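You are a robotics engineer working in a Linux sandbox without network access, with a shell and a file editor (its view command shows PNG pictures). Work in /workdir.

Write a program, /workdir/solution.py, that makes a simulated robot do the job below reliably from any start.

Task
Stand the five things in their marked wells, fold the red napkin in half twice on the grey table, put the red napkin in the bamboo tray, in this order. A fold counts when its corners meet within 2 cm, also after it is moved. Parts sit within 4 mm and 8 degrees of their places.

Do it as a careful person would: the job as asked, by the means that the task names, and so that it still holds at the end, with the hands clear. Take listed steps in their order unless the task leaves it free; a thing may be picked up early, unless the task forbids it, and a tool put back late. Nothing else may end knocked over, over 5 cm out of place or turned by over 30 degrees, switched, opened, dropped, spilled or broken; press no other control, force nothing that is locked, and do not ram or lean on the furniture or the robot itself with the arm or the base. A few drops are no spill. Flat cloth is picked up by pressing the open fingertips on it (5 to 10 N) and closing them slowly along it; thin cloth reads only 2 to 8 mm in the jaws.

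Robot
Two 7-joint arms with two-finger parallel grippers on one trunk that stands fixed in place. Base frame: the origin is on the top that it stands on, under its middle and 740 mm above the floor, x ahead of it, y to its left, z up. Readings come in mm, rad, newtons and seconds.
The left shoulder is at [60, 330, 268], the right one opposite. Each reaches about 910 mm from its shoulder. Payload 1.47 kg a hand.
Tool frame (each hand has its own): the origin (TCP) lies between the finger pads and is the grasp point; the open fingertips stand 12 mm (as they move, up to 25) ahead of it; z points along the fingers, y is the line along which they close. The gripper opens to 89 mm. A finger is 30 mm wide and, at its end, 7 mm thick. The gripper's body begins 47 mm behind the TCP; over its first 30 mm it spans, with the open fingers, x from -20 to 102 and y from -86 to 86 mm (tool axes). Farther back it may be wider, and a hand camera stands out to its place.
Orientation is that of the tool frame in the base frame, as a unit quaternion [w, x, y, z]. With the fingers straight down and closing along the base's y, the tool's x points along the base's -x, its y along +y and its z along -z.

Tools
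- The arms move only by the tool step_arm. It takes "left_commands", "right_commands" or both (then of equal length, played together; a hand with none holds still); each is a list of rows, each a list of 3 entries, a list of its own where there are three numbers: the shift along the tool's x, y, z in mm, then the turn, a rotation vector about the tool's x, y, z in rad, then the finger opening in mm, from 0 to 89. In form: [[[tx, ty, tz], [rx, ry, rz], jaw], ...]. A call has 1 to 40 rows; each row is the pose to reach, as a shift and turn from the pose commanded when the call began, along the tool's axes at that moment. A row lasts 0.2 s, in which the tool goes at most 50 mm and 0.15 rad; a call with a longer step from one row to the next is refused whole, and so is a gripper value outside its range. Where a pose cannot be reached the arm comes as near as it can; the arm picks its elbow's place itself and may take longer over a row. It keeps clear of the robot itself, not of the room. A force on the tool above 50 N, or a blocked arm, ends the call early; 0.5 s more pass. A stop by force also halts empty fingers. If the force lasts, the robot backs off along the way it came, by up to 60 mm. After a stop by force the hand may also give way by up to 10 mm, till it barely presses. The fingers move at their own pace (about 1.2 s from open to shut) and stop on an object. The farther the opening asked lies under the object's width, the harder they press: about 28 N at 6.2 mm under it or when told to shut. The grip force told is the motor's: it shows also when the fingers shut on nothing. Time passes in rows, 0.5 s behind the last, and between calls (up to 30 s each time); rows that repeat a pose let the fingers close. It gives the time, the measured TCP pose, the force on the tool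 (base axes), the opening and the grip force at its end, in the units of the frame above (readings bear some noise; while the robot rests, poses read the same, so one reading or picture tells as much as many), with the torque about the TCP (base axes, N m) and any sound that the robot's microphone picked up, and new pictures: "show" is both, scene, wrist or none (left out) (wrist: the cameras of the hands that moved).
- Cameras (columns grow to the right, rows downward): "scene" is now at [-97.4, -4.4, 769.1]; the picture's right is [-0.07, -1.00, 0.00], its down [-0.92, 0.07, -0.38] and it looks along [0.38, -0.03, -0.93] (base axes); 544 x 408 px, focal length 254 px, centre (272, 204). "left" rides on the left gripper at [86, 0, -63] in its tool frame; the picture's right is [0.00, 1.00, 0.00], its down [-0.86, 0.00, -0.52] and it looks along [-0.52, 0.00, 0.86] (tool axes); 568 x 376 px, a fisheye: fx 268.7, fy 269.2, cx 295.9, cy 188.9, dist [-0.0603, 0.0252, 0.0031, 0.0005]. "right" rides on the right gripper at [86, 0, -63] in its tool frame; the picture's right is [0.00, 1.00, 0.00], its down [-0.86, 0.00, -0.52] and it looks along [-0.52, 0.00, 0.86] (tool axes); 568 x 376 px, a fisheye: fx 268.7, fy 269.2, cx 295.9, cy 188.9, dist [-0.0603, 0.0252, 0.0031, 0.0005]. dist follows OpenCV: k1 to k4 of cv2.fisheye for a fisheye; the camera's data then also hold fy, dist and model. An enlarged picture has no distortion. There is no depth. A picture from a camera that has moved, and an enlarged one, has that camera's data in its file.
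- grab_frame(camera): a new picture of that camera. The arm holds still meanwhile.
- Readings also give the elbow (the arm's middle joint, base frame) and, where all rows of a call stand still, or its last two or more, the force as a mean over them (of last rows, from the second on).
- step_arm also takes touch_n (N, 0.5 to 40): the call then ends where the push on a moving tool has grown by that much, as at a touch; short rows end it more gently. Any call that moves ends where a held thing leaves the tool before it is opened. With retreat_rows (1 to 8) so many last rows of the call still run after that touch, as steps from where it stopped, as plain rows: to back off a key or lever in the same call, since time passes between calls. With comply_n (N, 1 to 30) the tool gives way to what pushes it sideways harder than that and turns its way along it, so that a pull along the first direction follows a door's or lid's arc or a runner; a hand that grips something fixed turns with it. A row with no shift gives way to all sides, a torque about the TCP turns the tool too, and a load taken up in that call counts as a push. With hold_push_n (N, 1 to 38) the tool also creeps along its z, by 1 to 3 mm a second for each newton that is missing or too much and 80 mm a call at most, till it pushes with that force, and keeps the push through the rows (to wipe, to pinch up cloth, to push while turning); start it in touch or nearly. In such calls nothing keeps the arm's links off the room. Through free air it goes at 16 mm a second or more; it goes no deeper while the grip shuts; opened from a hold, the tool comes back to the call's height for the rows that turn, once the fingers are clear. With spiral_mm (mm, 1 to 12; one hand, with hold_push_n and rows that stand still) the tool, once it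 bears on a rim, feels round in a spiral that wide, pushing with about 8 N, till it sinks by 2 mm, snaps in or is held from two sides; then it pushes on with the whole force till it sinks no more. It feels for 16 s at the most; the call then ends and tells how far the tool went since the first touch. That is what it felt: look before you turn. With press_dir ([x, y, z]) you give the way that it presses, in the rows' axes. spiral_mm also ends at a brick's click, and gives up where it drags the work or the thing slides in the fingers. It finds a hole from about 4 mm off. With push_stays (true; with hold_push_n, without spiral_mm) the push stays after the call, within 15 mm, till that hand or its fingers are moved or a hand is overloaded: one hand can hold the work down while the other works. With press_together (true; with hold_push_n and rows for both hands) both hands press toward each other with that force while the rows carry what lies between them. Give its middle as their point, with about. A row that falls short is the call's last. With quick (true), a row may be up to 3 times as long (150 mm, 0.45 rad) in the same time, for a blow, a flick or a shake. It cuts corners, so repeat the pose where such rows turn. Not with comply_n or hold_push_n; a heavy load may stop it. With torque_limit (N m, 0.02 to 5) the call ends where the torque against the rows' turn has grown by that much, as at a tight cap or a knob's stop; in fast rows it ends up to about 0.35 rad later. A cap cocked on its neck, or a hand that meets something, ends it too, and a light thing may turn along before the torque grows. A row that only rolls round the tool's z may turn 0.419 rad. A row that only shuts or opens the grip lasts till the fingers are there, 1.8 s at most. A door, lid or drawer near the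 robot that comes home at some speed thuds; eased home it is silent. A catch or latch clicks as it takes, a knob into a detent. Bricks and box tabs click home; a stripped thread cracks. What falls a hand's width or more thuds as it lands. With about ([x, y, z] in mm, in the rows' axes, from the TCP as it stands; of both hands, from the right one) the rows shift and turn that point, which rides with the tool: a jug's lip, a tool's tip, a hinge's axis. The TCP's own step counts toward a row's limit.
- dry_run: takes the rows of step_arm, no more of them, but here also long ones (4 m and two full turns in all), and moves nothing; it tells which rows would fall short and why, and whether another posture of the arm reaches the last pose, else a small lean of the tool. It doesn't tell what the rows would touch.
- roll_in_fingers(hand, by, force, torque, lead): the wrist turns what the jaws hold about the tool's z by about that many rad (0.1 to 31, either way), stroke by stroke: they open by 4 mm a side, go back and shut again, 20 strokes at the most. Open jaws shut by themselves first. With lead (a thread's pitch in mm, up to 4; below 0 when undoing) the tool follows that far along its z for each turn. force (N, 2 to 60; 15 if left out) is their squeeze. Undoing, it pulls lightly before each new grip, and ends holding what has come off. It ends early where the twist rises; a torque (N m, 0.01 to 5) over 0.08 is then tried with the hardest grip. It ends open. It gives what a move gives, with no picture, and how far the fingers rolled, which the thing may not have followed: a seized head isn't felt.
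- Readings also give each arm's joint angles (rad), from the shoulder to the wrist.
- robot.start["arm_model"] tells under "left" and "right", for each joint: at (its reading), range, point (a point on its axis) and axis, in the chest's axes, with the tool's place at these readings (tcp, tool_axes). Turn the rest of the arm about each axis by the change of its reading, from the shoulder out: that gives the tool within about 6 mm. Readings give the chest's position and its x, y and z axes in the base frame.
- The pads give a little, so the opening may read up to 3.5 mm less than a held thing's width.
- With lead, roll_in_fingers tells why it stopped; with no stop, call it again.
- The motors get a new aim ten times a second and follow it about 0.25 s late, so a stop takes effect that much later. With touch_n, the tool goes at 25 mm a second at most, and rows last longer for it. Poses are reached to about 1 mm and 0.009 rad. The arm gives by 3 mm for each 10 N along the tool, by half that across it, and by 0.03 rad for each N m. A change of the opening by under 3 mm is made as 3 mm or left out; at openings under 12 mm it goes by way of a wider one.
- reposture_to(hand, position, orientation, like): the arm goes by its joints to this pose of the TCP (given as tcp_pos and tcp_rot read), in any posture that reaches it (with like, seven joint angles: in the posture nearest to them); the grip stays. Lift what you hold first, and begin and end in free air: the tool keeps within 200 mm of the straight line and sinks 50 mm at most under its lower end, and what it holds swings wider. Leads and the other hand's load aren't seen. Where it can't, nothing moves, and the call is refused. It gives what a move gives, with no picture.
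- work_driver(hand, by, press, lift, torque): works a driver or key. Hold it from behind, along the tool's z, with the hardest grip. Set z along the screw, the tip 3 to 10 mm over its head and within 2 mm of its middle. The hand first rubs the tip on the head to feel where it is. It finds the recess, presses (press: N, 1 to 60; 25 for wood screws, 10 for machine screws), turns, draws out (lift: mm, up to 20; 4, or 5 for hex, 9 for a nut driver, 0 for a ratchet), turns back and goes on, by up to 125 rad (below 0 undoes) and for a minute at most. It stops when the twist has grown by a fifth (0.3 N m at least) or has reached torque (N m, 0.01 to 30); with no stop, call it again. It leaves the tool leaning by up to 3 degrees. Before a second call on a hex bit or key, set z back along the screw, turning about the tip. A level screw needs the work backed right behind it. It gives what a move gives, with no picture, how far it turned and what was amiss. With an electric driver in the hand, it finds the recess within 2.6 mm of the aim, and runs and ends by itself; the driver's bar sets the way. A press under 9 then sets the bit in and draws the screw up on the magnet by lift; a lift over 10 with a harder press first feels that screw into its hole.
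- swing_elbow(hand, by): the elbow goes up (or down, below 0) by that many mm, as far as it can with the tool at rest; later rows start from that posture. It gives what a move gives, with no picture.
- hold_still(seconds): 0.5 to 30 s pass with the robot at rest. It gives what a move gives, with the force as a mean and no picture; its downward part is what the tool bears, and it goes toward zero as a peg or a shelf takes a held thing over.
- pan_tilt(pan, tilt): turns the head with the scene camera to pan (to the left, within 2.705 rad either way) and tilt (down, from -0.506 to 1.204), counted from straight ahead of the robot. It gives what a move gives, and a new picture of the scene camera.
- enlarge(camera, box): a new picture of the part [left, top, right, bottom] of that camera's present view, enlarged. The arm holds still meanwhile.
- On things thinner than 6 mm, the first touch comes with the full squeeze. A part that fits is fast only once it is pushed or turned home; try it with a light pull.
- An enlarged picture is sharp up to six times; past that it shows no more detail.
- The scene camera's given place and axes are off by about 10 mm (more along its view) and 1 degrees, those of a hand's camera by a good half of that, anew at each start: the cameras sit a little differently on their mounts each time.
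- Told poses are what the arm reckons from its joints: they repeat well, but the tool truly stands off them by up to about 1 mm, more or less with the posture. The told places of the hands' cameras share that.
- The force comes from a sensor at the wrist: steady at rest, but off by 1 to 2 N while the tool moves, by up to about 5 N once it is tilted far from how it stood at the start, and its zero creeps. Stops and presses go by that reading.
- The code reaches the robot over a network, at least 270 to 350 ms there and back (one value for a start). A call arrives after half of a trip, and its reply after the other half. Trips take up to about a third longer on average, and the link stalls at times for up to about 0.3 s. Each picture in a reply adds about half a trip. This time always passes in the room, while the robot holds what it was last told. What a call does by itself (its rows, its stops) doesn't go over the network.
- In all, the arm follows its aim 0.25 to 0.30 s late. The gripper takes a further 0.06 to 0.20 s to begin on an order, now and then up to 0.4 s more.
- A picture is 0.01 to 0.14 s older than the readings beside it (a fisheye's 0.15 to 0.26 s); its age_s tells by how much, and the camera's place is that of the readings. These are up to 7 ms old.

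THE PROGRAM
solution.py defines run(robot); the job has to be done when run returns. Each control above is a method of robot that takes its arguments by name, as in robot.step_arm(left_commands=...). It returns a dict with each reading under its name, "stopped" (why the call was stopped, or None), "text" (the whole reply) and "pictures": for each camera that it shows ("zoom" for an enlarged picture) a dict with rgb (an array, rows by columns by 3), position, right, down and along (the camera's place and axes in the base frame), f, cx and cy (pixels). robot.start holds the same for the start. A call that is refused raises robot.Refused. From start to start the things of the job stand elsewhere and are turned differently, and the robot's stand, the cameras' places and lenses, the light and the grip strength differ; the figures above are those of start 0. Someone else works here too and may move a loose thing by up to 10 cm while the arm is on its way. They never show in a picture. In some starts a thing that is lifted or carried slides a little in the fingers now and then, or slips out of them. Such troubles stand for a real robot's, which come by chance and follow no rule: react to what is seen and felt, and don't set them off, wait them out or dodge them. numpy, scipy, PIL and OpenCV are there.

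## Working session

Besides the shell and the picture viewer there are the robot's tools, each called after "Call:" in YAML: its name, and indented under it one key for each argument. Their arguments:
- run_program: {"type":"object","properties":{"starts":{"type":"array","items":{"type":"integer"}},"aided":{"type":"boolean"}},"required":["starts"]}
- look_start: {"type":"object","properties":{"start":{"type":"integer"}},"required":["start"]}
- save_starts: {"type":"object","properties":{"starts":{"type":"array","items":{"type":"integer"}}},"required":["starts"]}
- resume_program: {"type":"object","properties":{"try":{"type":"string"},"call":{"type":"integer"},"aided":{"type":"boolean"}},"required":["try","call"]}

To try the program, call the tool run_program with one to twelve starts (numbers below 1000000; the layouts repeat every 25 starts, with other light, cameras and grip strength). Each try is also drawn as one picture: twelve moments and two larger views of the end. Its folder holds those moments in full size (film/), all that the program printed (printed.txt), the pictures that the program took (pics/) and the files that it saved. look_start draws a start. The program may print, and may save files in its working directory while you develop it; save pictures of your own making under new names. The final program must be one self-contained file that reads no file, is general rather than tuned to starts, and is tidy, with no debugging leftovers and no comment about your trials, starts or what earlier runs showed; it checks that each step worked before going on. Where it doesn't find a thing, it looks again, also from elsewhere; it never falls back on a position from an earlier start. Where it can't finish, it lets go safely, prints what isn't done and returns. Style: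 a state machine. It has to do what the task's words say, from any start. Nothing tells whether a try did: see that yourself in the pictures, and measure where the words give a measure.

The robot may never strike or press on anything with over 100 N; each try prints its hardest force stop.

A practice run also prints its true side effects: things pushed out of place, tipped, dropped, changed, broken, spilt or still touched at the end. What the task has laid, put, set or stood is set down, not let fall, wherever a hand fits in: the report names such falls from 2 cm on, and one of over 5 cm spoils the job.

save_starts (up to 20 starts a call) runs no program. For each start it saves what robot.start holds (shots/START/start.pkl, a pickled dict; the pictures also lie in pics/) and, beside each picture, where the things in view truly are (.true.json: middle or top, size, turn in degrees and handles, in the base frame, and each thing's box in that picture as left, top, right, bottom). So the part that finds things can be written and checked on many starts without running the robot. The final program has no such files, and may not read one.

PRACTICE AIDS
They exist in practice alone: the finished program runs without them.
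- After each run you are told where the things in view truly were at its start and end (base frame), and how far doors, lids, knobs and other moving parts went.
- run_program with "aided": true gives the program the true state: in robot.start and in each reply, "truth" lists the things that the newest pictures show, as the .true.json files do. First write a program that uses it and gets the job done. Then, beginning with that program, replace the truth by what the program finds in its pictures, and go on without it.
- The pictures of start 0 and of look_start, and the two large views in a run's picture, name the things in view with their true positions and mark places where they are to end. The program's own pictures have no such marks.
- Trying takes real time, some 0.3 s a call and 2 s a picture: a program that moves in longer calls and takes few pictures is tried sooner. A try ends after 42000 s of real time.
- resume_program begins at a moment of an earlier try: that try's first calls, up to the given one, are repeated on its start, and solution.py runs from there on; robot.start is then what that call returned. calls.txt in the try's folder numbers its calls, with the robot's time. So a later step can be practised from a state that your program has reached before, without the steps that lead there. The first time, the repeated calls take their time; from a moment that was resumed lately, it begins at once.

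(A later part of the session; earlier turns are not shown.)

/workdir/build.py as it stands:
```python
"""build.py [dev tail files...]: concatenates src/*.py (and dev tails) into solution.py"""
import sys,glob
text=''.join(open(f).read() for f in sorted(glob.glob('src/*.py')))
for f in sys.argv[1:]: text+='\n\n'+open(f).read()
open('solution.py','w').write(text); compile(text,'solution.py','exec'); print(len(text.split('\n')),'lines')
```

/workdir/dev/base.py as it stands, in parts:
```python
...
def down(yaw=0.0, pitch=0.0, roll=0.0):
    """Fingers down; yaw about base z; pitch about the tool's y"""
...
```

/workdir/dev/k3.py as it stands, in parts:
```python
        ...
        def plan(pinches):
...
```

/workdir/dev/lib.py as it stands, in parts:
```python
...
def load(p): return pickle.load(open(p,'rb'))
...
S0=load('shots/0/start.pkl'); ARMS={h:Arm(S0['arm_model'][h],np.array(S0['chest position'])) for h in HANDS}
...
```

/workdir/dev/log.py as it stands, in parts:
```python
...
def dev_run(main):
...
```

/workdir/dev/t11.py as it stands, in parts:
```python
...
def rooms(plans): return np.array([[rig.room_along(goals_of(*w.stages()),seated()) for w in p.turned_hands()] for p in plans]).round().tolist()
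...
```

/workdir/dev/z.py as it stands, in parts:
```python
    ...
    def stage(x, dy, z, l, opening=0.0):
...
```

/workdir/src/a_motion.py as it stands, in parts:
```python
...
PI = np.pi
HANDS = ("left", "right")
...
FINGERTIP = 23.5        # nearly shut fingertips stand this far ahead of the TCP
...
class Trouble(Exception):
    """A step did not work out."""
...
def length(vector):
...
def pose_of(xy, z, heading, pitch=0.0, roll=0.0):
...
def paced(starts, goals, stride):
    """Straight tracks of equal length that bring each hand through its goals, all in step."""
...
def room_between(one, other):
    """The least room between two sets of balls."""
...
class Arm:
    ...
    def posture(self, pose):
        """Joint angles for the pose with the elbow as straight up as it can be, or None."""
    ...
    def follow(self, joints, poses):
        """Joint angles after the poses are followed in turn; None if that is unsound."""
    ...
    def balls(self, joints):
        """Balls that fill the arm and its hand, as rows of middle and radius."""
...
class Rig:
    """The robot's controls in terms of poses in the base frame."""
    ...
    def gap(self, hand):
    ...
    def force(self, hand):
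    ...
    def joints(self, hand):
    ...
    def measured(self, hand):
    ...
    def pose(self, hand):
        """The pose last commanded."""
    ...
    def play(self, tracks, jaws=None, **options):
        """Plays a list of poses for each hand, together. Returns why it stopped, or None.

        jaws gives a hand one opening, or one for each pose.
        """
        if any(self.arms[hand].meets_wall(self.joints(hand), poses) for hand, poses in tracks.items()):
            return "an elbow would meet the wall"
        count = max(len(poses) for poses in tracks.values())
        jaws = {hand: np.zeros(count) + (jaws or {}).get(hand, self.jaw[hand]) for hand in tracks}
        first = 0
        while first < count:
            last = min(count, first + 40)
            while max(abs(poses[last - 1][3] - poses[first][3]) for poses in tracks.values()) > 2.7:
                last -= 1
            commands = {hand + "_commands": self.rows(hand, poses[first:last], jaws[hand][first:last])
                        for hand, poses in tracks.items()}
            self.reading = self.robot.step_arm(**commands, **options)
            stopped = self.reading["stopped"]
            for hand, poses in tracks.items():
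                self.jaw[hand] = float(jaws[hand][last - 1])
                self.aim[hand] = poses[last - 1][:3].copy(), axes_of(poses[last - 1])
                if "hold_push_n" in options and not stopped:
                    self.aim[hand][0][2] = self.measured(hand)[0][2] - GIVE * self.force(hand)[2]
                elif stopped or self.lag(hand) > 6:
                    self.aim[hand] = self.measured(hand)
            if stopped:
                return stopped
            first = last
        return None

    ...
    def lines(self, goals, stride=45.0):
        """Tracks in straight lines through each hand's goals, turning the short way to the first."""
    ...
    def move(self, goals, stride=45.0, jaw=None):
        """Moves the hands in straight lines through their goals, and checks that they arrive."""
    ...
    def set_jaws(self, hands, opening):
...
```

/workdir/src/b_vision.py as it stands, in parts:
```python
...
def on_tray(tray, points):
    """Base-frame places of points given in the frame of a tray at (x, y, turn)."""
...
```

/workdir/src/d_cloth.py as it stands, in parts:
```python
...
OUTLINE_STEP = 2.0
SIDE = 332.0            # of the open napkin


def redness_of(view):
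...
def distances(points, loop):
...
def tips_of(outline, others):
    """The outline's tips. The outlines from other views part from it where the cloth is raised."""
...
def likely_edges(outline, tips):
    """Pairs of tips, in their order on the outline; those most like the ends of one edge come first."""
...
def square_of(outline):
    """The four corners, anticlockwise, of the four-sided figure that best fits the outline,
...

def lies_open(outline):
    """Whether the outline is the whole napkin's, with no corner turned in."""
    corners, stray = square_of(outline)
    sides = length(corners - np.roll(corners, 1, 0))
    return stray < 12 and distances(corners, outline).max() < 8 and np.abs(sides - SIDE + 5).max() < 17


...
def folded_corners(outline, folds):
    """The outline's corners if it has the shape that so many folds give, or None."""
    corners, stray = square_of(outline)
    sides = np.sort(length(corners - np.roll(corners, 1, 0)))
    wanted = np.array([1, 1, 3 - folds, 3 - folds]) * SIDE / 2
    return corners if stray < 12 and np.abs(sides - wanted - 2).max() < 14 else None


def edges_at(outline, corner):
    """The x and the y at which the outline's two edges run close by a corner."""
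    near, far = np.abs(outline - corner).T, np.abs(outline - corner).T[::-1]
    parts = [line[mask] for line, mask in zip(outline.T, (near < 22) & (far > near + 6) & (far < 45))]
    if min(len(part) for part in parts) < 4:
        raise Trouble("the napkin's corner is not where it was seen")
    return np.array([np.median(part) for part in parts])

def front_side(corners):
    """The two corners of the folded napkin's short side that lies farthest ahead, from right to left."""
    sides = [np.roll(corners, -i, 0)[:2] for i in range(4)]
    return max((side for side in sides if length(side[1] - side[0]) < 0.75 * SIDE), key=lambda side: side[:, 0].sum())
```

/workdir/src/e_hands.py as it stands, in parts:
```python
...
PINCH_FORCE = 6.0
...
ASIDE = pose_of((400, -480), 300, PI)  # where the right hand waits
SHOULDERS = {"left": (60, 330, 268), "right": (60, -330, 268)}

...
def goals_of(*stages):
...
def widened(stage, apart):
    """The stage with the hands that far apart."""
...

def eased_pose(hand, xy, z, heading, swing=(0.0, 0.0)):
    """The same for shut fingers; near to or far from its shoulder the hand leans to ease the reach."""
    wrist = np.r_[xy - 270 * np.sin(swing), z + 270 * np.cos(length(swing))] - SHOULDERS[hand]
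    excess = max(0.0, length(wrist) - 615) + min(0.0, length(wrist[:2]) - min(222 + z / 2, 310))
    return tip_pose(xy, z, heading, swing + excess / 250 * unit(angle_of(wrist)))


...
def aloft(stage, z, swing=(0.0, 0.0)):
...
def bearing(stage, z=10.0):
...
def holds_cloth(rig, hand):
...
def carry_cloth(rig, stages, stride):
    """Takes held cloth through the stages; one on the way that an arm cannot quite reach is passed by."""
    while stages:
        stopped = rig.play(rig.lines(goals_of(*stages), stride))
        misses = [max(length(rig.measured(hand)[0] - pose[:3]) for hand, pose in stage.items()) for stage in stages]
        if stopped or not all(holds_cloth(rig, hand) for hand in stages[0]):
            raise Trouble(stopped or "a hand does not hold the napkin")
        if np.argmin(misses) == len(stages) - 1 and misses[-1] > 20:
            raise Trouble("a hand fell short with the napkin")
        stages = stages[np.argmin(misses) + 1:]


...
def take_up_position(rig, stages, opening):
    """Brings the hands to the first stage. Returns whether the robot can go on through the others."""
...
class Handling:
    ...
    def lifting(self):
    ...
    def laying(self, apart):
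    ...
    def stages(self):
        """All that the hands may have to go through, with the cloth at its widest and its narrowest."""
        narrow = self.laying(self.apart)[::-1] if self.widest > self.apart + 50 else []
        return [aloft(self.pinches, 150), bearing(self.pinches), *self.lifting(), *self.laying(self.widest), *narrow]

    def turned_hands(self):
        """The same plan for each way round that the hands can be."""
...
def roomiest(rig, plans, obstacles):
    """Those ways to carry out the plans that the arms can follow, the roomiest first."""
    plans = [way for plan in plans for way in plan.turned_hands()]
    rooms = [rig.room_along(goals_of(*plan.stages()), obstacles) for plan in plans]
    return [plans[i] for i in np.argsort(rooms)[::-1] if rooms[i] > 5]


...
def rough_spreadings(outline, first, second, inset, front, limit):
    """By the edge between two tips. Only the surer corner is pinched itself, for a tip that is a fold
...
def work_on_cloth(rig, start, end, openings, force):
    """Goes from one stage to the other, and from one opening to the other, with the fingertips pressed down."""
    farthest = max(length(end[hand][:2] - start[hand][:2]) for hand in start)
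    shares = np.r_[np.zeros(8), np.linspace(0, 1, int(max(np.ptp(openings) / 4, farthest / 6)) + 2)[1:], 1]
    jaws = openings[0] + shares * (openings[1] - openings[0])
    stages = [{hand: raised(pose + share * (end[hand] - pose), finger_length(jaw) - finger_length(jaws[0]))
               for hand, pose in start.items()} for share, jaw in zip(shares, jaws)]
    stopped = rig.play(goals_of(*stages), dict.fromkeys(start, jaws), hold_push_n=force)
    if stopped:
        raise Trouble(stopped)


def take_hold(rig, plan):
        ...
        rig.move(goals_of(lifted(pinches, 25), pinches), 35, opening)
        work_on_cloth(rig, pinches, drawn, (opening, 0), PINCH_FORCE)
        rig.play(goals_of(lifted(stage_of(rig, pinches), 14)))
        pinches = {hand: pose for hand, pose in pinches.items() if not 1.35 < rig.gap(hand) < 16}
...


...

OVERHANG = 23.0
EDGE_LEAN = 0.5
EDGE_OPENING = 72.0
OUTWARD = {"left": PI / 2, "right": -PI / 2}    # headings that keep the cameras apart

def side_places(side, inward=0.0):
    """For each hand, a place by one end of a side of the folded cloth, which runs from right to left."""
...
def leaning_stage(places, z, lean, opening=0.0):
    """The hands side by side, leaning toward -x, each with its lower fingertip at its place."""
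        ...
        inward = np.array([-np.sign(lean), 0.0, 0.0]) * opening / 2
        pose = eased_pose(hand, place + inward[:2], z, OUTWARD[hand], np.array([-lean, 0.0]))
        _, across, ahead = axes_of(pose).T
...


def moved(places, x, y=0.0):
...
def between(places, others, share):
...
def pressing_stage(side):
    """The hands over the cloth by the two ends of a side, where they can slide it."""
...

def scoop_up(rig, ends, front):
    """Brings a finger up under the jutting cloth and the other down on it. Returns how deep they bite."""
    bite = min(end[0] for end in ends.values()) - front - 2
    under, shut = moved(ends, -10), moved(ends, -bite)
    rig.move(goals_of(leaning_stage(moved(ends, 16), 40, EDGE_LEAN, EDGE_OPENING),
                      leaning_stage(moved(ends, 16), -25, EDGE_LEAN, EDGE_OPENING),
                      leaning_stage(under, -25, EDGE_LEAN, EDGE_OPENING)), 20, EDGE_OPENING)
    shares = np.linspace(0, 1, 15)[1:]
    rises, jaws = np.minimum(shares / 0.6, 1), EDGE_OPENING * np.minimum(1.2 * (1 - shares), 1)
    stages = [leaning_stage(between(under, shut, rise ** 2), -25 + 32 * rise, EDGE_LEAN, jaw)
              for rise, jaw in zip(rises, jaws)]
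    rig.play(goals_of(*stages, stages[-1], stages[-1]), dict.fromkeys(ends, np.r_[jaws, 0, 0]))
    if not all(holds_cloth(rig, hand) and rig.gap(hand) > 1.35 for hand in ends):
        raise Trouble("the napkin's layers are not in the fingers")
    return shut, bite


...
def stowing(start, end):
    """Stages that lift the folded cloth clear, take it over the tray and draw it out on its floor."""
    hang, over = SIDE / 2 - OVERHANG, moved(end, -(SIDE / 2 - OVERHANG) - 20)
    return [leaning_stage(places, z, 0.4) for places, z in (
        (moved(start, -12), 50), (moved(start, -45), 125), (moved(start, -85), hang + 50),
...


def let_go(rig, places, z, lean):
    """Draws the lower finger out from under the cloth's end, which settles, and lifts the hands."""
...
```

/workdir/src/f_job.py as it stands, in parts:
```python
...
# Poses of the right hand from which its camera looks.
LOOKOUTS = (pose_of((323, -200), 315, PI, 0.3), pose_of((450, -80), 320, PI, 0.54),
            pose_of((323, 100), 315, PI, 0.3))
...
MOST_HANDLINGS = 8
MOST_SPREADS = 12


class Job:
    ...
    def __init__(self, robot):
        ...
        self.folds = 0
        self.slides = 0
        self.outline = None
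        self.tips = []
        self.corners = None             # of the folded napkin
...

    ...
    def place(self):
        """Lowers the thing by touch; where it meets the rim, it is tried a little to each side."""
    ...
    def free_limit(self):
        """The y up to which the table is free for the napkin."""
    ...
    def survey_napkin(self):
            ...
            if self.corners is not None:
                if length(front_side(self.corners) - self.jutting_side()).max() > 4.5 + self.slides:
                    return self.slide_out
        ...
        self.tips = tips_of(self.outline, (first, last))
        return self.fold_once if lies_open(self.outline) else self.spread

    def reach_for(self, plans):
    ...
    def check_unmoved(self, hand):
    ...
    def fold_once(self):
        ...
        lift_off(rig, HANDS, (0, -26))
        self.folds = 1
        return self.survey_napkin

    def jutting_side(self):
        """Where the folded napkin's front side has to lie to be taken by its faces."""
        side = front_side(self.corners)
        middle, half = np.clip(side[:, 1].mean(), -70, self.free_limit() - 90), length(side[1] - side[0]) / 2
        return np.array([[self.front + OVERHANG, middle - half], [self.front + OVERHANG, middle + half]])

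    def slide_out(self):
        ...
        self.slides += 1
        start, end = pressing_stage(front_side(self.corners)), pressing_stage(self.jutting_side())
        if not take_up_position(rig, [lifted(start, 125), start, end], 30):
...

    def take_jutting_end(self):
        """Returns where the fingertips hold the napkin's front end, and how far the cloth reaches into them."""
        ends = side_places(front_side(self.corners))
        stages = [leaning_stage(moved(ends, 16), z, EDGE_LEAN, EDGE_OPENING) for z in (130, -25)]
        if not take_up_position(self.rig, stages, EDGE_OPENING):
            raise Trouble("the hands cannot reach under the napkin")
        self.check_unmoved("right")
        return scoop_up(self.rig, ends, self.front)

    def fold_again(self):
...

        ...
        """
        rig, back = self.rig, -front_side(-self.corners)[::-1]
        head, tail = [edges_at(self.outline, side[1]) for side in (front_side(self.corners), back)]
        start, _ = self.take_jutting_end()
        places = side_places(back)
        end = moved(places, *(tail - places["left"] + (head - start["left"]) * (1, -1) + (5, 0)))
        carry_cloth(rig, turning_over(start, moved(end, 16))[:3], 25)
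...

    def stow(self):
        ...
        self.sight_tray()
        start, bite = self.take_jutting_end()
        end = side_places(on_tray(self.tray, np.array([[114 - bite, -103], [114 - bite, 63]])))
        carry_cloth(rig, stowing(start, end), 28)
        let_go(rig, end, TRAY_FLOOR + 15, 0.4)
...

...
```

```bash
cd /workdir; cp -r src src_v3; python3 - <<'E'
def sub(p,*pairs):
    s=open(p).read()
    for a,b in pairs:
        assert s.count(a)==1,(p,a,s.count(a))
        s=s.replace(a,b)
    open(p,'w').write(s)
sub('src/e_hands.py',
('''def eased_pose(hand, xy, z, heading, swing=(0.0, 0.0)):''','''def eased_pose(hand, xy, z, heading, swing=(0.0, 0.0), reach=615):'''),
('length(wrist) - 615)','length(wrist) - reach)'),
('''    while stages:
        stopped = rig.play(rig.lines(goals_of(*stages), stride))
        misses = [max(length(rig.measured(hand)[0] - pose[:3]) for hand, pose in stage.items()) for stage in stages]
        if stopped or not all(holds_cloth(rig, hand) for hand in stages[0]):
            raise Trouble(stopped or "a hand does not hold the napkin")
        if np.argmin(misses) == len(stages) - 1 and misses[-1] > 20:
            raise Trouble("a hand fell short with the napkin")
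        stages = stages[np.argmin(misses) + 1:]
''','''    for _ in range(len(stages) + 1):
        stopped = rig.play(rig.lines(goals_of(*stages), stride))
        if stopped and SETTLED not in stopped or not all(holds_cloth(rig, hand) for hand in stages[0]):
            raise Trouble(stopped or "a hand does not hold the napkin")
        misses = [max(length(rig.measured(hand)[0] - pose[:3]) for hand, pose in stage.items()) for stage in stages]
        if misses[-1] < (3 if stopped else 20):
            return
        stages = stages[np.argmin(misses) + 1:] or stages[-1:]
    raise Trouble("a hand fell short with the napkin")
'''),
('''SHOULDERS = {''','''SETTLED = "held thing"  # is in the reason for a stop also when cloth only settles in the fingers
SHOULDERS = {'''),
('''        """All that the hands may have to go through, with the cloth at its widest and its narrowest."""
        narrow = self.laying(self.apart)[::-1] if self.widest > self.apart + 50 else []
        return [aloft(self.pinches, 150), bearing(self.pinches), *self.lifting(), *self.laying(self.widest), *narrow]
''','''        return [aloft(self.pinches, 150), bearing(self.pinches), bearing(widened(self.pinches, self.apart)),
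                *self.lifting(), *self.laying(self.widest)]
'''),
('if rooms[i] > 5]','if rooms[i] > 24]'),
('''    """Goes from one stage to the other, and from one opening to the other, with the fingertips pressed down."""''',
'''    """Goes from one stage to the other, and from one opening to the other, with the fingertips pressed down.

    Returns why it stopped, or None.
    """'''),
('''    stopped = rig.play(goals_of(*stages), dict.fromkeys(start, jaws), hold_push_n=force)
    if stopped:
        raise Trouble(stopped)
''','''    return rig.play(goals_of(*stages), dict.fromkeys(start, jaws), hold_push_n=force)
'''),
('''        work_on_cloth(rig, pinches, drawn, (opening, 0), PINCH_FORCE)
''','''        if work_on_cloth(rig, pinches, drawn, (opening, 0), PINCH_FORCE):
            rig.set_jaws(pinches, 0)
'''),
('''OVERHANG = 23.0
EDGE_LEAN = 0.5
EDGE_OPENING = 72.0
''','''OVERHANGS = {1: 23.0, 2: 27.0}  # after so many folds
EDGE_OPENING = 84.0
'''),
('np.array([-lean, 0.0]))','np.array([-lean, 0.0]), 640)'),
('''def scoop_up(rig, ends, front):
    """Brings a finger up under the jutting cloth and the other down on it. Returns how deep they bite."""
    bite = min(end[0] for end in ends.values()) - front - 2
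    under, shut = moved(ends, -10), moved(ends, -bite)
    rig.move(goals_of(leaning_stage(moved(ends, 16), 40, EDGE_LEAN, EDGE_OPENING),
                      leaning_stage(moved(ends, 16), -25, EDGE_LEAN, EDGE_OPENING),
                      leaning_stage(under, -25, EDGE_LEAN, EDGE_OPENING)), 20, EDGE_OPENING)
    shares = np.linspace(0, 1, 15)[1:]
    rises, jaws = np.minimum(shares / 0.6, 1), EDGE_OPENING * np.minimum(1.2 * (1 - shares), 1)
    stages = [leaning_stage(between(under, shut, rise ** 2), -25 + 32 * rise, EDGE_LEAN, jaw)
              for rise, jaw in zip(rises, jaws)]
    rig.play(goals_of(*stages, stages[-1], stages[-1]), dict.fromkeys(ends, np.r_[jaws, 0, 0]))
    if not all(holds_cloth(rig, hand) and rig.gap(hand) > 1.35 for hand in ends):
        raise Trouble("the napkin's layers are not in the fingers")
    return shut, bite
''','''def scooping(places):
    """Stages that bring a finger of each hand down past the jutting cloth, in under it, and up to the
    places; the last three brush the cloth upward, so that it comes to lie along the pads."""
    return [leaning_stage(moved(places, out), z, lean, EDGE_OPENING) for out, z, lean in (
        (38, 130, 0.35), (38, -17, 0.35), (2, -44, SCOOP_LEAN), (8, -10, SCOOP_LEAN), (0, SCOOP_HEIGHT, SCOOP_LEAN))]


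def scoop_up(rig, places):
    """Lifts the jutting cloth on one finger of each hand, and shuts the other on it."""
    stages, jaws = scooping(places), np.r_[np.linspace(EDGE_OPENING, 0, 13)[1:], 0, 0]
    rig.move(goals_of(*stages[1:3]), 22)
    rig.move(goals_of(*stages[3:]), 8)
    stages = [leaning_stage(places, SCOOP_HEIGHT, SCOOP_LEAN, jaw) for jaw in jaws]
    if rig.play(goals_of(*stages), dict.fromkeys(places, jaws)):
        rig.move(goals_of(stages[-1]), 5)
'''),
('''OUTWARD = {''','''SCOOP_LEAN = 0.68
SCOOP_HEIGHT = 9.0
OUTWARD = {'''),
('''    hang, over = SIDE / 2 - OVERHANG, moved(end, -(SIDE / 2 - OVERHANG) - 20)
''','''    hang = SIDE / 2 - OVERHANGS[2]
    over = moved(end, -hang - 20)
'''),
)
sub('src/d_cloth.py',
('''def lies_open(outline):
    """Whether the outline is the whole napkin's, with no corner turned in."""''','''def lies_open(outline, slack=0.0):
    """Whether the outline is the whole napkin's, with no corner turned in."""'''),
('return stray < 12 and distances(corners, outline).max() < 8 and np.abs(sides - SIDE + 5).max() < 17',
 'return stray < 11 + slack and distances(corners, outline).max() < 7 + slack and np.abs(sides - SIDE).max() < 12 + slack'),
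('''    """The outline's corners if it has the shape that so many folds give, or None."""
    corners, stray = square_of(outline)
    sides = np.sort(length(corners - np.roll(corners, 1, 0)))
    wanted = np.array([1, 1, 3 - folds, 3 - folds]) * SIDE / 2
    return corners if stray < 12 and np.abs(sides - wanted - 2).max() < 14 else None
''','''    """The outline's corners if it has the shape that so many folds give, or None.

    A front side that droops over the table's edge is put where it would lie if it were level.
    """
    corners, stray = square_of(outline)
    sides = length(corners - np.roll(corners, -1, 0))
    if stray > 12 or np.abs(np.sort(sides) - np.array([1, 1, 3 - folds, 3 - folds]) * SIDE / 2 - 2).max() > 14:
        return None
    corners = np.roll(corners, -max(range(4), key=lambda i: (corners[i] + corners[i - 3])[0] * (sides[i] < 250)), 0)
    runs = corners[:2] - corners[:1:-1]
    corners[:2] += runs * np.maximum((SIDE / folds + 1) / length(runs) - 1, 0)[:, None]
    return corners
'''),
('''

def front_side(corners):
    """The two corners of the folded napkin's short side that lies farthest ahead, from right to left."""
    sides = [np.roll(corners, -i, 0)[:2] for i in range(4)]
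    return max((side for side in sides if length(side[1] - side[0]) < 0.75 * SIDE), key=lambda side: side[:, 0].sum())
''',''),
('''    """The outline's corners if it has the shape that so many folds give, or None.

    A front''','''    """The outline's corners if it has the shape that so many folds give, or None.

    The first two are the right and the left end of the short side that lies farthest ahead.
    A front'''),
)
sub('src/f_job.py',
('pose_of((450, -80), 320, PI, 0.54)','pose_of((452, -80), 322, PI, 0.41)'),
('''        self.slides = 0
        self.outline''','''        self.slides = 0
        self.scoops = 0                 # that were let go again
        self.outline'''),
('''                if length(front_side(self.corners) - self.jutting_side()).max() > 4.5 + self.slides:''','''                if length(self.corners[:2] - self.jutting_side()).max() > 5 + self.slides + 2 * self.scoops:'''),
('''        return self.fold_once if lies_open(self.outline) else self.spread
''','''        slack = 1.5 * sum(area > 0.97 * SIDE ** 2 for area in self.areas)
        return self.fold_once if lies_open(self.outline, slack) else self.spread
'''),
('''        self.folds = 1
''','''        self.folds, self.areas = 1, []
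'''),
('''        side = front_side(self.corners)
        middle, half = np.clip(side[:, 1].mean(), -70, self.free_limit() - 90), length(side[1] - side[0]) / 2
        return np.array([[self.front + OVERHANG, middle - half], [self.front + OVERHANG, middle + half]])
''','''        side, x = self.corners[:2], self.front + OVERHANGS[self.folds]
        middle, half = np.clip(side[:, 1].mean(), -45, self.free_limit() - 90), length(side[1] - side[0]) / 2
        return np.array([[x, middle - half], [x, middle + half]])
'''),
('pressing_stage(front_side(self.corners))','pressing_stage(self.corners[:2])'),
('''        """Returns where the fingertips hold the napkin's front end, and how far the cloth reaches into them."""
        ends = side_places(front_side(self.corners))
        stages = [leaning_stage(moved(ends, 16), z, EDGE_LEAN, EDGE_OPENING) for z in (130, -25)]
        if not take_up_position(self.rig, stages, EDGE_OPENING):
            raise Trouble("the hands cannot reach under the napkin")
        self.check_unmoved("right")
        return scoop_up(self.rig, ends, self.front)
''','''        """Returns where the fingertips hold the napkin's front end.

        Where the jaws do not read the thickness of its layers, they let it go again and None is returned.
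        """
        rig = self.rig
        places = {hand: np.array([self.front + 3, y]) for hand, (_, y) in side_places(self.corners[:2]).items()}
        if not take_up_position(rig, scooping(places), EDGE_OPENING):
            raise Trouble("the hands cannot reach under the napkin")
        self.check_unmoved("right")
        scoop_up(rig, places)
        excess = np.array([rig.gap(hand) for hand in HANDS]) - LAYER * 2 ** self.folds
        if np.all((excess > -0.7) & (excess < 2.2)) or self.scoops >= MOST_SCOOPS and excess.min() > -1.5:
            self.scoops = 0
            return places
        let_go(rig, places, SCOOP_HEIGHT, 0.4)
        self.scoops += 1
        if self.scoops > MOST_SCOOPS:
            raise Trouble("the napkin's layers are not in the fingers")
        return None
'''),
('''        rig, back = self.rig, -front_side(-self.corners)[::-1]
        head, tail = [edges_at(self.outline, side[1]) for side in (front_side(self.corners), back)]
        start, _ = self.take_jutting_end()
        places = side_places(back)
''','''        rig, places = self.rig, side_places(self.corners[:1:-1])
        head, tail = [edges_at(self.outline, corner) for corner in self.corners[1:3]]
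        head[0] = max(head[0], tail[0] + SIDE + 1)
        start = self.take_jutting_end()
        if start is None:
            return self.survey_napkin
'''),
('''        start, bite = self.take_jutting_end()
        end = side_places(on_tray(self.tray, np.array([[114 - bite, -103], [114 - bite, 63]])))
''','''        start = self.take_jutting_end()
        if start is None:
            return self.survey_napkin
        end = side_places(on_tray(self.tray, np.array([[90, -103], [90, 63]])))
'''),
('MOST_SPREADS = 12','MOST_SPREADS = 12\nMOST_SCOOPS = 3'),
)
sub('src/d_cloth.py',('''SIDE = 332.0            # of the open napkin
''','''SIDE = 332.0            # of the open napkin
LAYER = 1.0             # what the jaws read for each layer of it
'''))
E
grep -n "front_side\|OVERHANG\b\|EDGE_LEAN\|areas" src/*.py
```

```text
src/f_job.py:37:        self.areas = []                 # that the napkin covered before each spreading
src/f_job.py:402:        slack = 1.5 * sum(area > 0.97 * SIDE ** 2 for area in self.areas)
src/f_job.py:425:        if len(self.areas) % 4 or max(self.areas[-2:]) > 0.55 * SIDE ** 2:
src/f_job.py:435:        self.areas.append(area_of(self.outline))
src/f_job.py:436:        if len(self.areas) > MOST_SPREADS:
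src/f_job.py:462:        self.folds, self.areas = 1, []
```

```bash
cd /workdir; python3 - <<'E'
def sub(p,*pairs):
    s=open(p).read()
    for a,b in pairs:
        assert s.count(a)==1,(p,a,s.count(a))
        s=s.replace(a,b)
    open(p,'w').write(s)
sub('src/f_job.py',('self.folds, self.areas = 1, []','self.folds = 1'),('for area in self.areas)','for area in self.areas[-4:])'),('MOST_SPREADS = 12','MOST_SPREADS = 18'))
E
cat > dev/sub.py <<'E'
def sub(p,*pairs):
    p=p if '/' in p else [f for f in __import__('glob').glob('src/'+p+'_*.py')][0]
    s=open(p).read()
    for a,b in pairs:
        assert s.count(a)==1,(p,a,s.count(a))
        s=s.replace(a,b)
    open(p,'w').write(s)
E
cat > dev/e8.py <<'E'
def main(robot):
    rig = Rig(robot)
    for ys in ((54, -79), (22, -111)):
        places = {h: np.array([503.6, y]) for h, y in zip(HANDS, ys)}
        print(take_up_position(rig, scooping(places) + [leaning_stage(places, SCOOP_HEIGHT, SCOOP_LEAN)], EDGE_OPENING))
        scoop_up(rig, places)
        for h in HANDS:
            p, a = rig.measured(h); print(h, p + FINGERTIP * a[:, 2], a[:, 2], rig.joints(h), rig.reading[h + '_elbow'], rig.force(h))
        let_go(rig, places, SCOOP_HEIGHT, 0.4)
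run = dev_run(main)
E
python3 build.py dev/log.py dev/e8.py; python3 dev/t22.py pics/surv058.pkl "d['k']==0" | cut -c1-120;  python3 dev/t22.py pics/surv057.pkl "d['k']<=1" | cut -c1-120
```

```text
2030 lines
t0 0 one way 1.6 [np.float64(3.0)] [] apart 0 0 1.9s
10 0 one way 1.6 [np.float64(2.7)] [] apart 0 0 2.4s
13 0 one way 1.6 [np.float64(3.0)] [] apart 0 0 1.4s
14 0 one way 1.6 [np.float64(0.2)] [] apart 0 0 1.6s
15 0 one way 1.6 [np.float64(2.7)] [] apart 0 0 1.7s
16 0 one way 1.6 [np.float64(0.1)] [] apart 0 0 2.1s
17 0 one way 1.6 [np.float64(3.1)] [] apart 0 0 2.1s
19 0 one way 1.6 [np.float64(6.1)] [] apart 0 0 2.5s
20 0 one way 1.6 [np.float64(0.0)] [] apart 0 0 2.4s
23 0 one way 1.6 [np.float64(3.4)] [] apart 0 0 2.2s
t9 0 one way 1.6 [np.float64(3.4)] [] apart 0 0 1.5s
t1 0 one way 1.6 [np.float64(3.3)] [] apart 0 0 1.9s
t1 1 one way 1.6 [np.float64(4.7)] [12] apart 0 0 2.1s
11 0 one way 1.6 [np.float64(3.2)] [] apart 0 0 1.6s
11 1 yR way 1.6 [np.float64(3.0), np.float64(3.9)] [6] apart 196 252 1.5s
13 0 one way 1.6 [np.float64(3.0)] [] apart 0 0 1.3s
13 1 yR way -1.6 [np.float64(0.0), np.float64(0.1)] [16] apart 184 249 0.5s
t2 0 one way 1.6 [np.float64(3.7)] [] apart 0 0 1.7s
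t2 1 edgeF way 3.1 [np.float64(6.1), np.float64(0.0)] [14] apart 209 234 0.2s
t3 0 one way 1.6 [np.float64(3.7)] [] apart 0 0 3.3s
t3 1 edgeF way 3.1 [np.float64(0.2), np.float64(0.0)] [12] apart 212 237 0.2s
t4 0 one way 1.6 [np.float64(5.9)] [] apart 0 0 2.0s
t4 1 one way 1.6 [np.float64(3.4)] [] apart 0 0 2.3s
t5 0 one way 1.6 [np.float64(2.6)] [] apart 0 0 1.1s
t5 1 yR way 1.6 [np.float64(0.3), np.float64(0.1)] [8] apart 171 239 1.0s
t6 0 yR way 1.6 [np.float64(4.6), np.float64(6.1)] [] apart 151 252 0.4s
t6 1 yR way 1.6 [np.float64(3.2), np.float64(0.2)] [8] apart 225 252 1.8s
t7 0 one way 1.6 [np.float64(2.8)] [] apart 0 0 1.4s
t7 1 yR way 1.6 [np.float64(3.2), np.float64(6.0)] [11] apart 197 252 2.0s
t8 0 one way 1.6 [np.float64(3.0)] [] apart 0 0 2.2s
t8 1 yR way 1.6 [np.float64(3.0), np.float64(0.4)] [15] apart 219 252 2.1s
```

Call:
run_program:
  starts: [5]

```text
start 5: the program ran to its end; ended at 21 s after 9 calls; force stops 0; side effects: none; picture: runs/059_start5/film.png
truly, at the start (base frame, mm): salt shaker middle [387.0, -272.0, 32.0], turned 15.0 degrees; pepper shaker middle [179.0, -304.0, 32.0], turned 64.0 degrees; oil cruet middle [314.0, -231.0, 38.0], turned -174.0 degrees; toothpick case middle [444.0, -383.0, 36.0], turned 26.0 degrees; water cup middle [285.0, -350.0, 36.0], turned -155.0 degrees; red napkin middle [240.0, -18.0, 18.0], its own corners [[216.0, -39.0, 1.0], [161.0, 62.0, 30.0], [245.0, 92.0, 1.0], [302.0, -74.0, 1.0]], 28% lying open; grey table top [154.0, 35.0, 0.0], turned -90.0 degrees; taste tray top [340.0, 320.0, 5.0], turned 90.0 degrees; hand grip middle [286.0, -510.0, 6.0], turned 90.0 degrees; cap nut middle [196.0, -505.0, 9.0], turned -90.0 degrees; bamboo tray middle [300.0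, 320.0, 10.0], turned 90.0 degrees; seed catcher middle [285.0, -605.0, 10.0], turned 90.0 degrees; washer middle [86.0, -501.0, 17.0], turned 90.0 degrees; crossbar middle [206.0, -635.0, 9.0], turned 90.0 degrees
truly, at the end (base frame, mm): salt shaker middle [387.0, -272.0, 32.0], turned 15.0 degrees; pepper shaker middle [179.0, -304.0, 32.0], turned 64.0 degrees; oil cruet middle [314.0, -231.0, 38.0], turned -174.0 degrees; toothpick case middle [444.0, -383.0, 36.0], turned 26.0 degrees; water cup middle [285.0, -350.0, 36.0], turned -155.0 degrees; red napkin middle [240.0, -18.0, 18.0], its own corners [[216.0, -39.0, 1.0], [161.0, 62.0, 30.0], [245.0, 92.0, 1.0], [302.0, -74.0, 1.0]], 28% lying open; grey table top [154.0, 35.0, 0.0], turned -90.0 degrees; taste tray top [340.0, 320.0, 5.0], turned 90.0 degrees; bamboo tray middle [300.0, 320.0, 10.0], turned 90.0 degrees
truly, parts that move: red mailer left inner wall turns from 90 (shut) to 0 (open) degrees: 0 at the start, 0 to 0 on the way, 0 at the end; red mailer left outer wall turns from 90 (shut) to 0 (open) degrees: -0 at the start, -0 to -0 on the way, -0 at the end; red mailer left front ear turns from 90 (shut) to 0 (open) degrees: -0 at the start, -0 to -0 on the way, -0 at the end; red mailer left lid wing turns from 90 (shut) to 0 (open) degrees: 0 at the start, 0 to 0 on the way, 0 at the end; red mailer lid turns from 90 (shut) to 0 (open) degrees: -0 at the start, -0 to -0 on the way, -0 at the end; red mailer tuck flap turns from 90 (shut) to 0 (open) degrees: -0 at the start, -0 to -0 on the way, -0 at the end
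```

```bash
cd /workdir; cat runs/059_start5/log.txt | cut -c1-220; sed 's/ real [0-9]*//; s/_commands//g; s/[0-9]\{8,\}//g' runs/059_start5/calls.log | cut -c1-260; cat > dev/t33.py <<'E'
exec(open('dev/lib.py').read())
class Fake:
    start=S0; Refused=RuntimeError
def rooms(plan):
    st=plan.stages(); J={h:ARMS[h].posture(st[0][h]) for h in HANDS}; out=[]
    for a,b in zip(st,st[1:]):
        r=999
        for stage in zip(*paced(a,{h:[b[h]] for h in HANDS},70).values()):
            for h,p in zip(HANDS,stage): J[h]=None if J[h] is None else ARMS[h].follow(J[h],[p])
            if any(j is None for j in J.values()): return out+['N']
            r=min(r,room_between(*[ARMS[h].balls(J[h]) for h in HANDS]))
        out.append(round(r))
    return out
if __name__=='__main__':
  for d in load('pics/surv058.pkl'):
    if d['k'] or d['run'][-2:] not in ('t0','19','23'): continue
    a,o,b=d['outlines']; tips=tips_of(o,(a,b)); pair=likely_edges(o,tips)[0]; print(d['run'],[t.place.round() for t in pair])
    for inset in (95,55):
        for p in rough_spreadings(o,*pair,inset,500.6,100):
            for w in p.turned_hands():
                r=rooms(w)
                if 'N' not in r: print(inset,round(w.course.way,1),[float(round(x[3]%(2*PI),1)) for x in w.pinches.values()],round(w.apart),round(w.widest),r)
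E
python3 dev/t33.py
```

```text
True
left [503.5   54.45   9.07] [-0.53 -0.05 -0.85] [0.21 0.88 0.31 1.37 0.05 1.4  2.  ] [309.1, 261.1, 415.9] [0.2 0.  0. ]
right [503.85 -78.99   8.76] [-0.56  0.03 -0.83] [0.37 0.87 0.03 1.35 0.22 1.47 1.87] [298.9, -235.1, 418.1] [ 0.2  0.  -0.1]
Traceback (most recent call last):
  File "solution.py", line 2014, in run
    try: main(Logged(robot))
         ~~~~^^^^^^^^^^^^^^^
  File "solution.py", line 2028, in main
    let_go(rig, places, SCOOP_HEIGHT, 0.4)
    ~~~~~~^^^^^^^^^^^^^^^^^^^^^^^^^^^^^^^^
  File "solution.py", line 1422, in let_go
    rig.play(goals_of(*stages), dict.fromkeys(places, 28 * shares))
    ~~~~~~~~^^^^^^^^^^^^^^^^^^^^^^^^^^^^^^^^^^^^^^^^^^^^^^^^^^^^^^^
  File "solution.py", line 285, in play
    self.reading = self.robot.step_arm(**commands, **options)
                   ~~~~~~~~~~~~~~~~~~~^^^^^^^^^^^^^^^^^^^^^^^
  File "solution.py", line 1985, in call
    r = getattr(s.r, name)(**kw); s.n += 1
Refused: row 1 steps farther than a row can; nothing moved
1 reposture_to {'hand': 'left', 'position': [363., 640., 263.]} t=1.9 |l [360.6, 642.0, 263.4] F[0.0, 0.1, -0.1] gap 88.8 gf 0.1 None
2 reposture_to {'hand': 'right', 'position': [508., -79., 156.]} t=4.6 |r [509.0, -79.5, 156.2] F[0.3, -0.3, 0.2] gap 88.8 gf 0.0 None
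3 step_arm {'right': 1} t=5.8 |r [508.9, -79.5, 155.9] F[0.1, -0.2, 0.2] gap 84.0 gf 0.1 None
4 step_arm {'left': 21} t=11.0 |l [509.1, 53.9, 156.8] F[0.2, 0.1, 0.1] gap 84.0 gf 0.1 None
5 dry_run {'left': 6, 'right': 6}
6 step_arm {'left': 10, 'right': 10} t=14.4 |l [488.0, 54.3, -12.5] F[0.2, -0.1, -0.1] gap 84.0 gf 0.1 |r [488.9, -79.2, -12.9] F[0.2, -0.2, -0.1] gap 84.0 gf 0.0 None
7 step_arm {'left': 8, 'right': 8} t=16.8 |l [486.6, 54.0, 40.4] F[-0.2, 0.1, -0.2] gap 84.0 gf 0.1 |r [486.8, -78.4, 40.1] F[0.1, -0.1, -0.2] gap 84.0 gf 0.2 None
8 step_arm {'left': 14, 'right': 14} t=20.5 |l [515.9, 55.6, 29.0] F[0.2, 0.0, 0.0] gap 0.0 gf 20.9 |r [516.9, -79.6, 28.3] F[0.2, 0.0, -0.1] gap 0.0 gf 22.4 None
058_start0 [array([ 433., -141.]), array([289.,  73.])]
95 -1.6 [3.0, 4.7] 138 221 [-18, -35, -39, -39, -38, -38, -29, -18, 33, 60, 72, 61, 61]
95 1.6 [4.7, 6.2] 138 221 [44, 30, 27, 27, 29, 23, 20, 22, 48, 37, 21, 44, 92]
95 1.6 [1.5, 6.2] 138 221 [53, 36, 32, 32, 29, 23, 20, 22, 48, 37, 21, 44, 92]
55 -1.6 [3.0, 4.7] 138 252 [-28, -38, -42, -42, -41, -41, -33, -20, 40, 73, 84, 58, 44]
55 1.6 [4.7, 6.1] 138 252 [55, 20, 17, 17, 19, 24, 21, 23, 51, 42, 30, 53, 119]
55 1.6 [1.5, 6.1] 138 252 [79, 37, 33, 33, 30, 24, 21, 23, 51, 42, 30, 53, 119]
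058_start19 [array([ 395., -125.]), array([230.,  47.])]
95 -1.6 [3.0, 4.5] 138 201 [-28, -30, -33, -33, -33, -34, -28, -22, 44, 54, 58, 49, 47]
95 1.6 [4.5, 6.1] 138 201 [23, 22, 19, 19, 21, 22, 20, 23, 53, 43, 24, 36, 72]
95 1.6 [1.4, 6.1] 138 201 [36, 34, 30, 30, 28, 22, 20, 23, 53, 43, 24, 36, 72]
55 -1.6 [3.0, 4.6] 138 241 [-10, -31, -35, -35, -34, -34, -27, -20, 36, 65, 84, 65, 52]
55 1.6 [4.6, 6.1] 138 241 [56, 32, 29, 29, 28, 22, 20, 22, 56, 45, 30, 52, 106]
55 1.6 [1.4, 6.1] 138 241 [62, 34, 30, 30, 28, 22, 20, 22, 56, 45, 30, 52, 106]
058_start23 [array([484., -55.]), array([244.,  78.])]
95 1.6 [4.9, 0.4] 138 227 [57, 31, 27, 27, 25, 21, 12, 22, 47, 37, 21, 44, 98]
95 1.6 [1.8, 0.4] 138 227 [57, 31, 27, 27, 25, 21, 12, 22, 47, 37, 21, 44, 98]
55 1.6 [4.9, 0.4] 147 252 [79, 40, 35, 35, 34, 29, 17, 26, 47, 40, 28, 51, 121]
55 1.6 [1.8, 0.4] 147 252 [83, 40, 35, 35, 34, 29, 17, 26, 47, 40, 28, 51, 121]
```

```bash
cd /workdir && ls && wc -l src/* && cat build.py && cat dev/lim.py dev/spy.py
```

```text
build.py
dev
pics
runs
shots
solution.py
src
src_v1
src_v2
src_v3
start0
tab.py
  418 src/a_motion.py
  227 src/b_vision.py
  213 src/c_things.py
  194 src/d_cloth.py
  373 src/e_hands.py
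  546 src/f_job.py
 1971 total
"""build.py [dev tail files...]: concatenates src/*.py (and dev tails) into solution.py"""
import sys,glob
text=''.join(open(f).read() for f in sorted(glob.glob('src/*.py')))
for f in sys.argv[1:]: text+='\n\n'+open(f).read()
open('solution.py','w').write(text); compile(text,'solution.py','exec'); print(len(text.split('\n')),'lines')
MOST_TROUBLES=4; MOST_SPREADS=5
# dev: extra pictures around the face grip and the releases
def snap(rig, tag, hands=('left',), jaw=True):
    old = getattr(rig, 'tag', '')
    for hand in hands:
        rig.tag = tag
        if jaw:
            r = rig.robot.enlarge(camera=hand, box=[110, 90, 480, 340]); v = r['pictures']['zoom']
            VIEWS.append(dict(picture=dict(v, rgb=cv2.imencode('.png', np.asarray(v['rgb'], np.uint8))[1]), n=rig.robot.n, tag=tag))
        else: rig.look(hand)
    rig.tag = old; t = rig.robot.true('red napkin')
    if t: c = np.array(t['own_corners']); print('   SNAP', tag, c.astype(int).tolist(), 'max', length(c[:, None] - c).max().round(), [rig.gap(h) for h in HANDS])
_scoop2 = scoop_up
def scoop_up(rig, *a):
    try: return _scoop2(rig, *a)
    finally: snap(rig, 'scooped', HANDS)
_letgo = let_go
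def let_go(rig, *a):
    snap(rig, 'down'); _letgo(rig, *a); snap(rig, 'laid', jaw=False)
```

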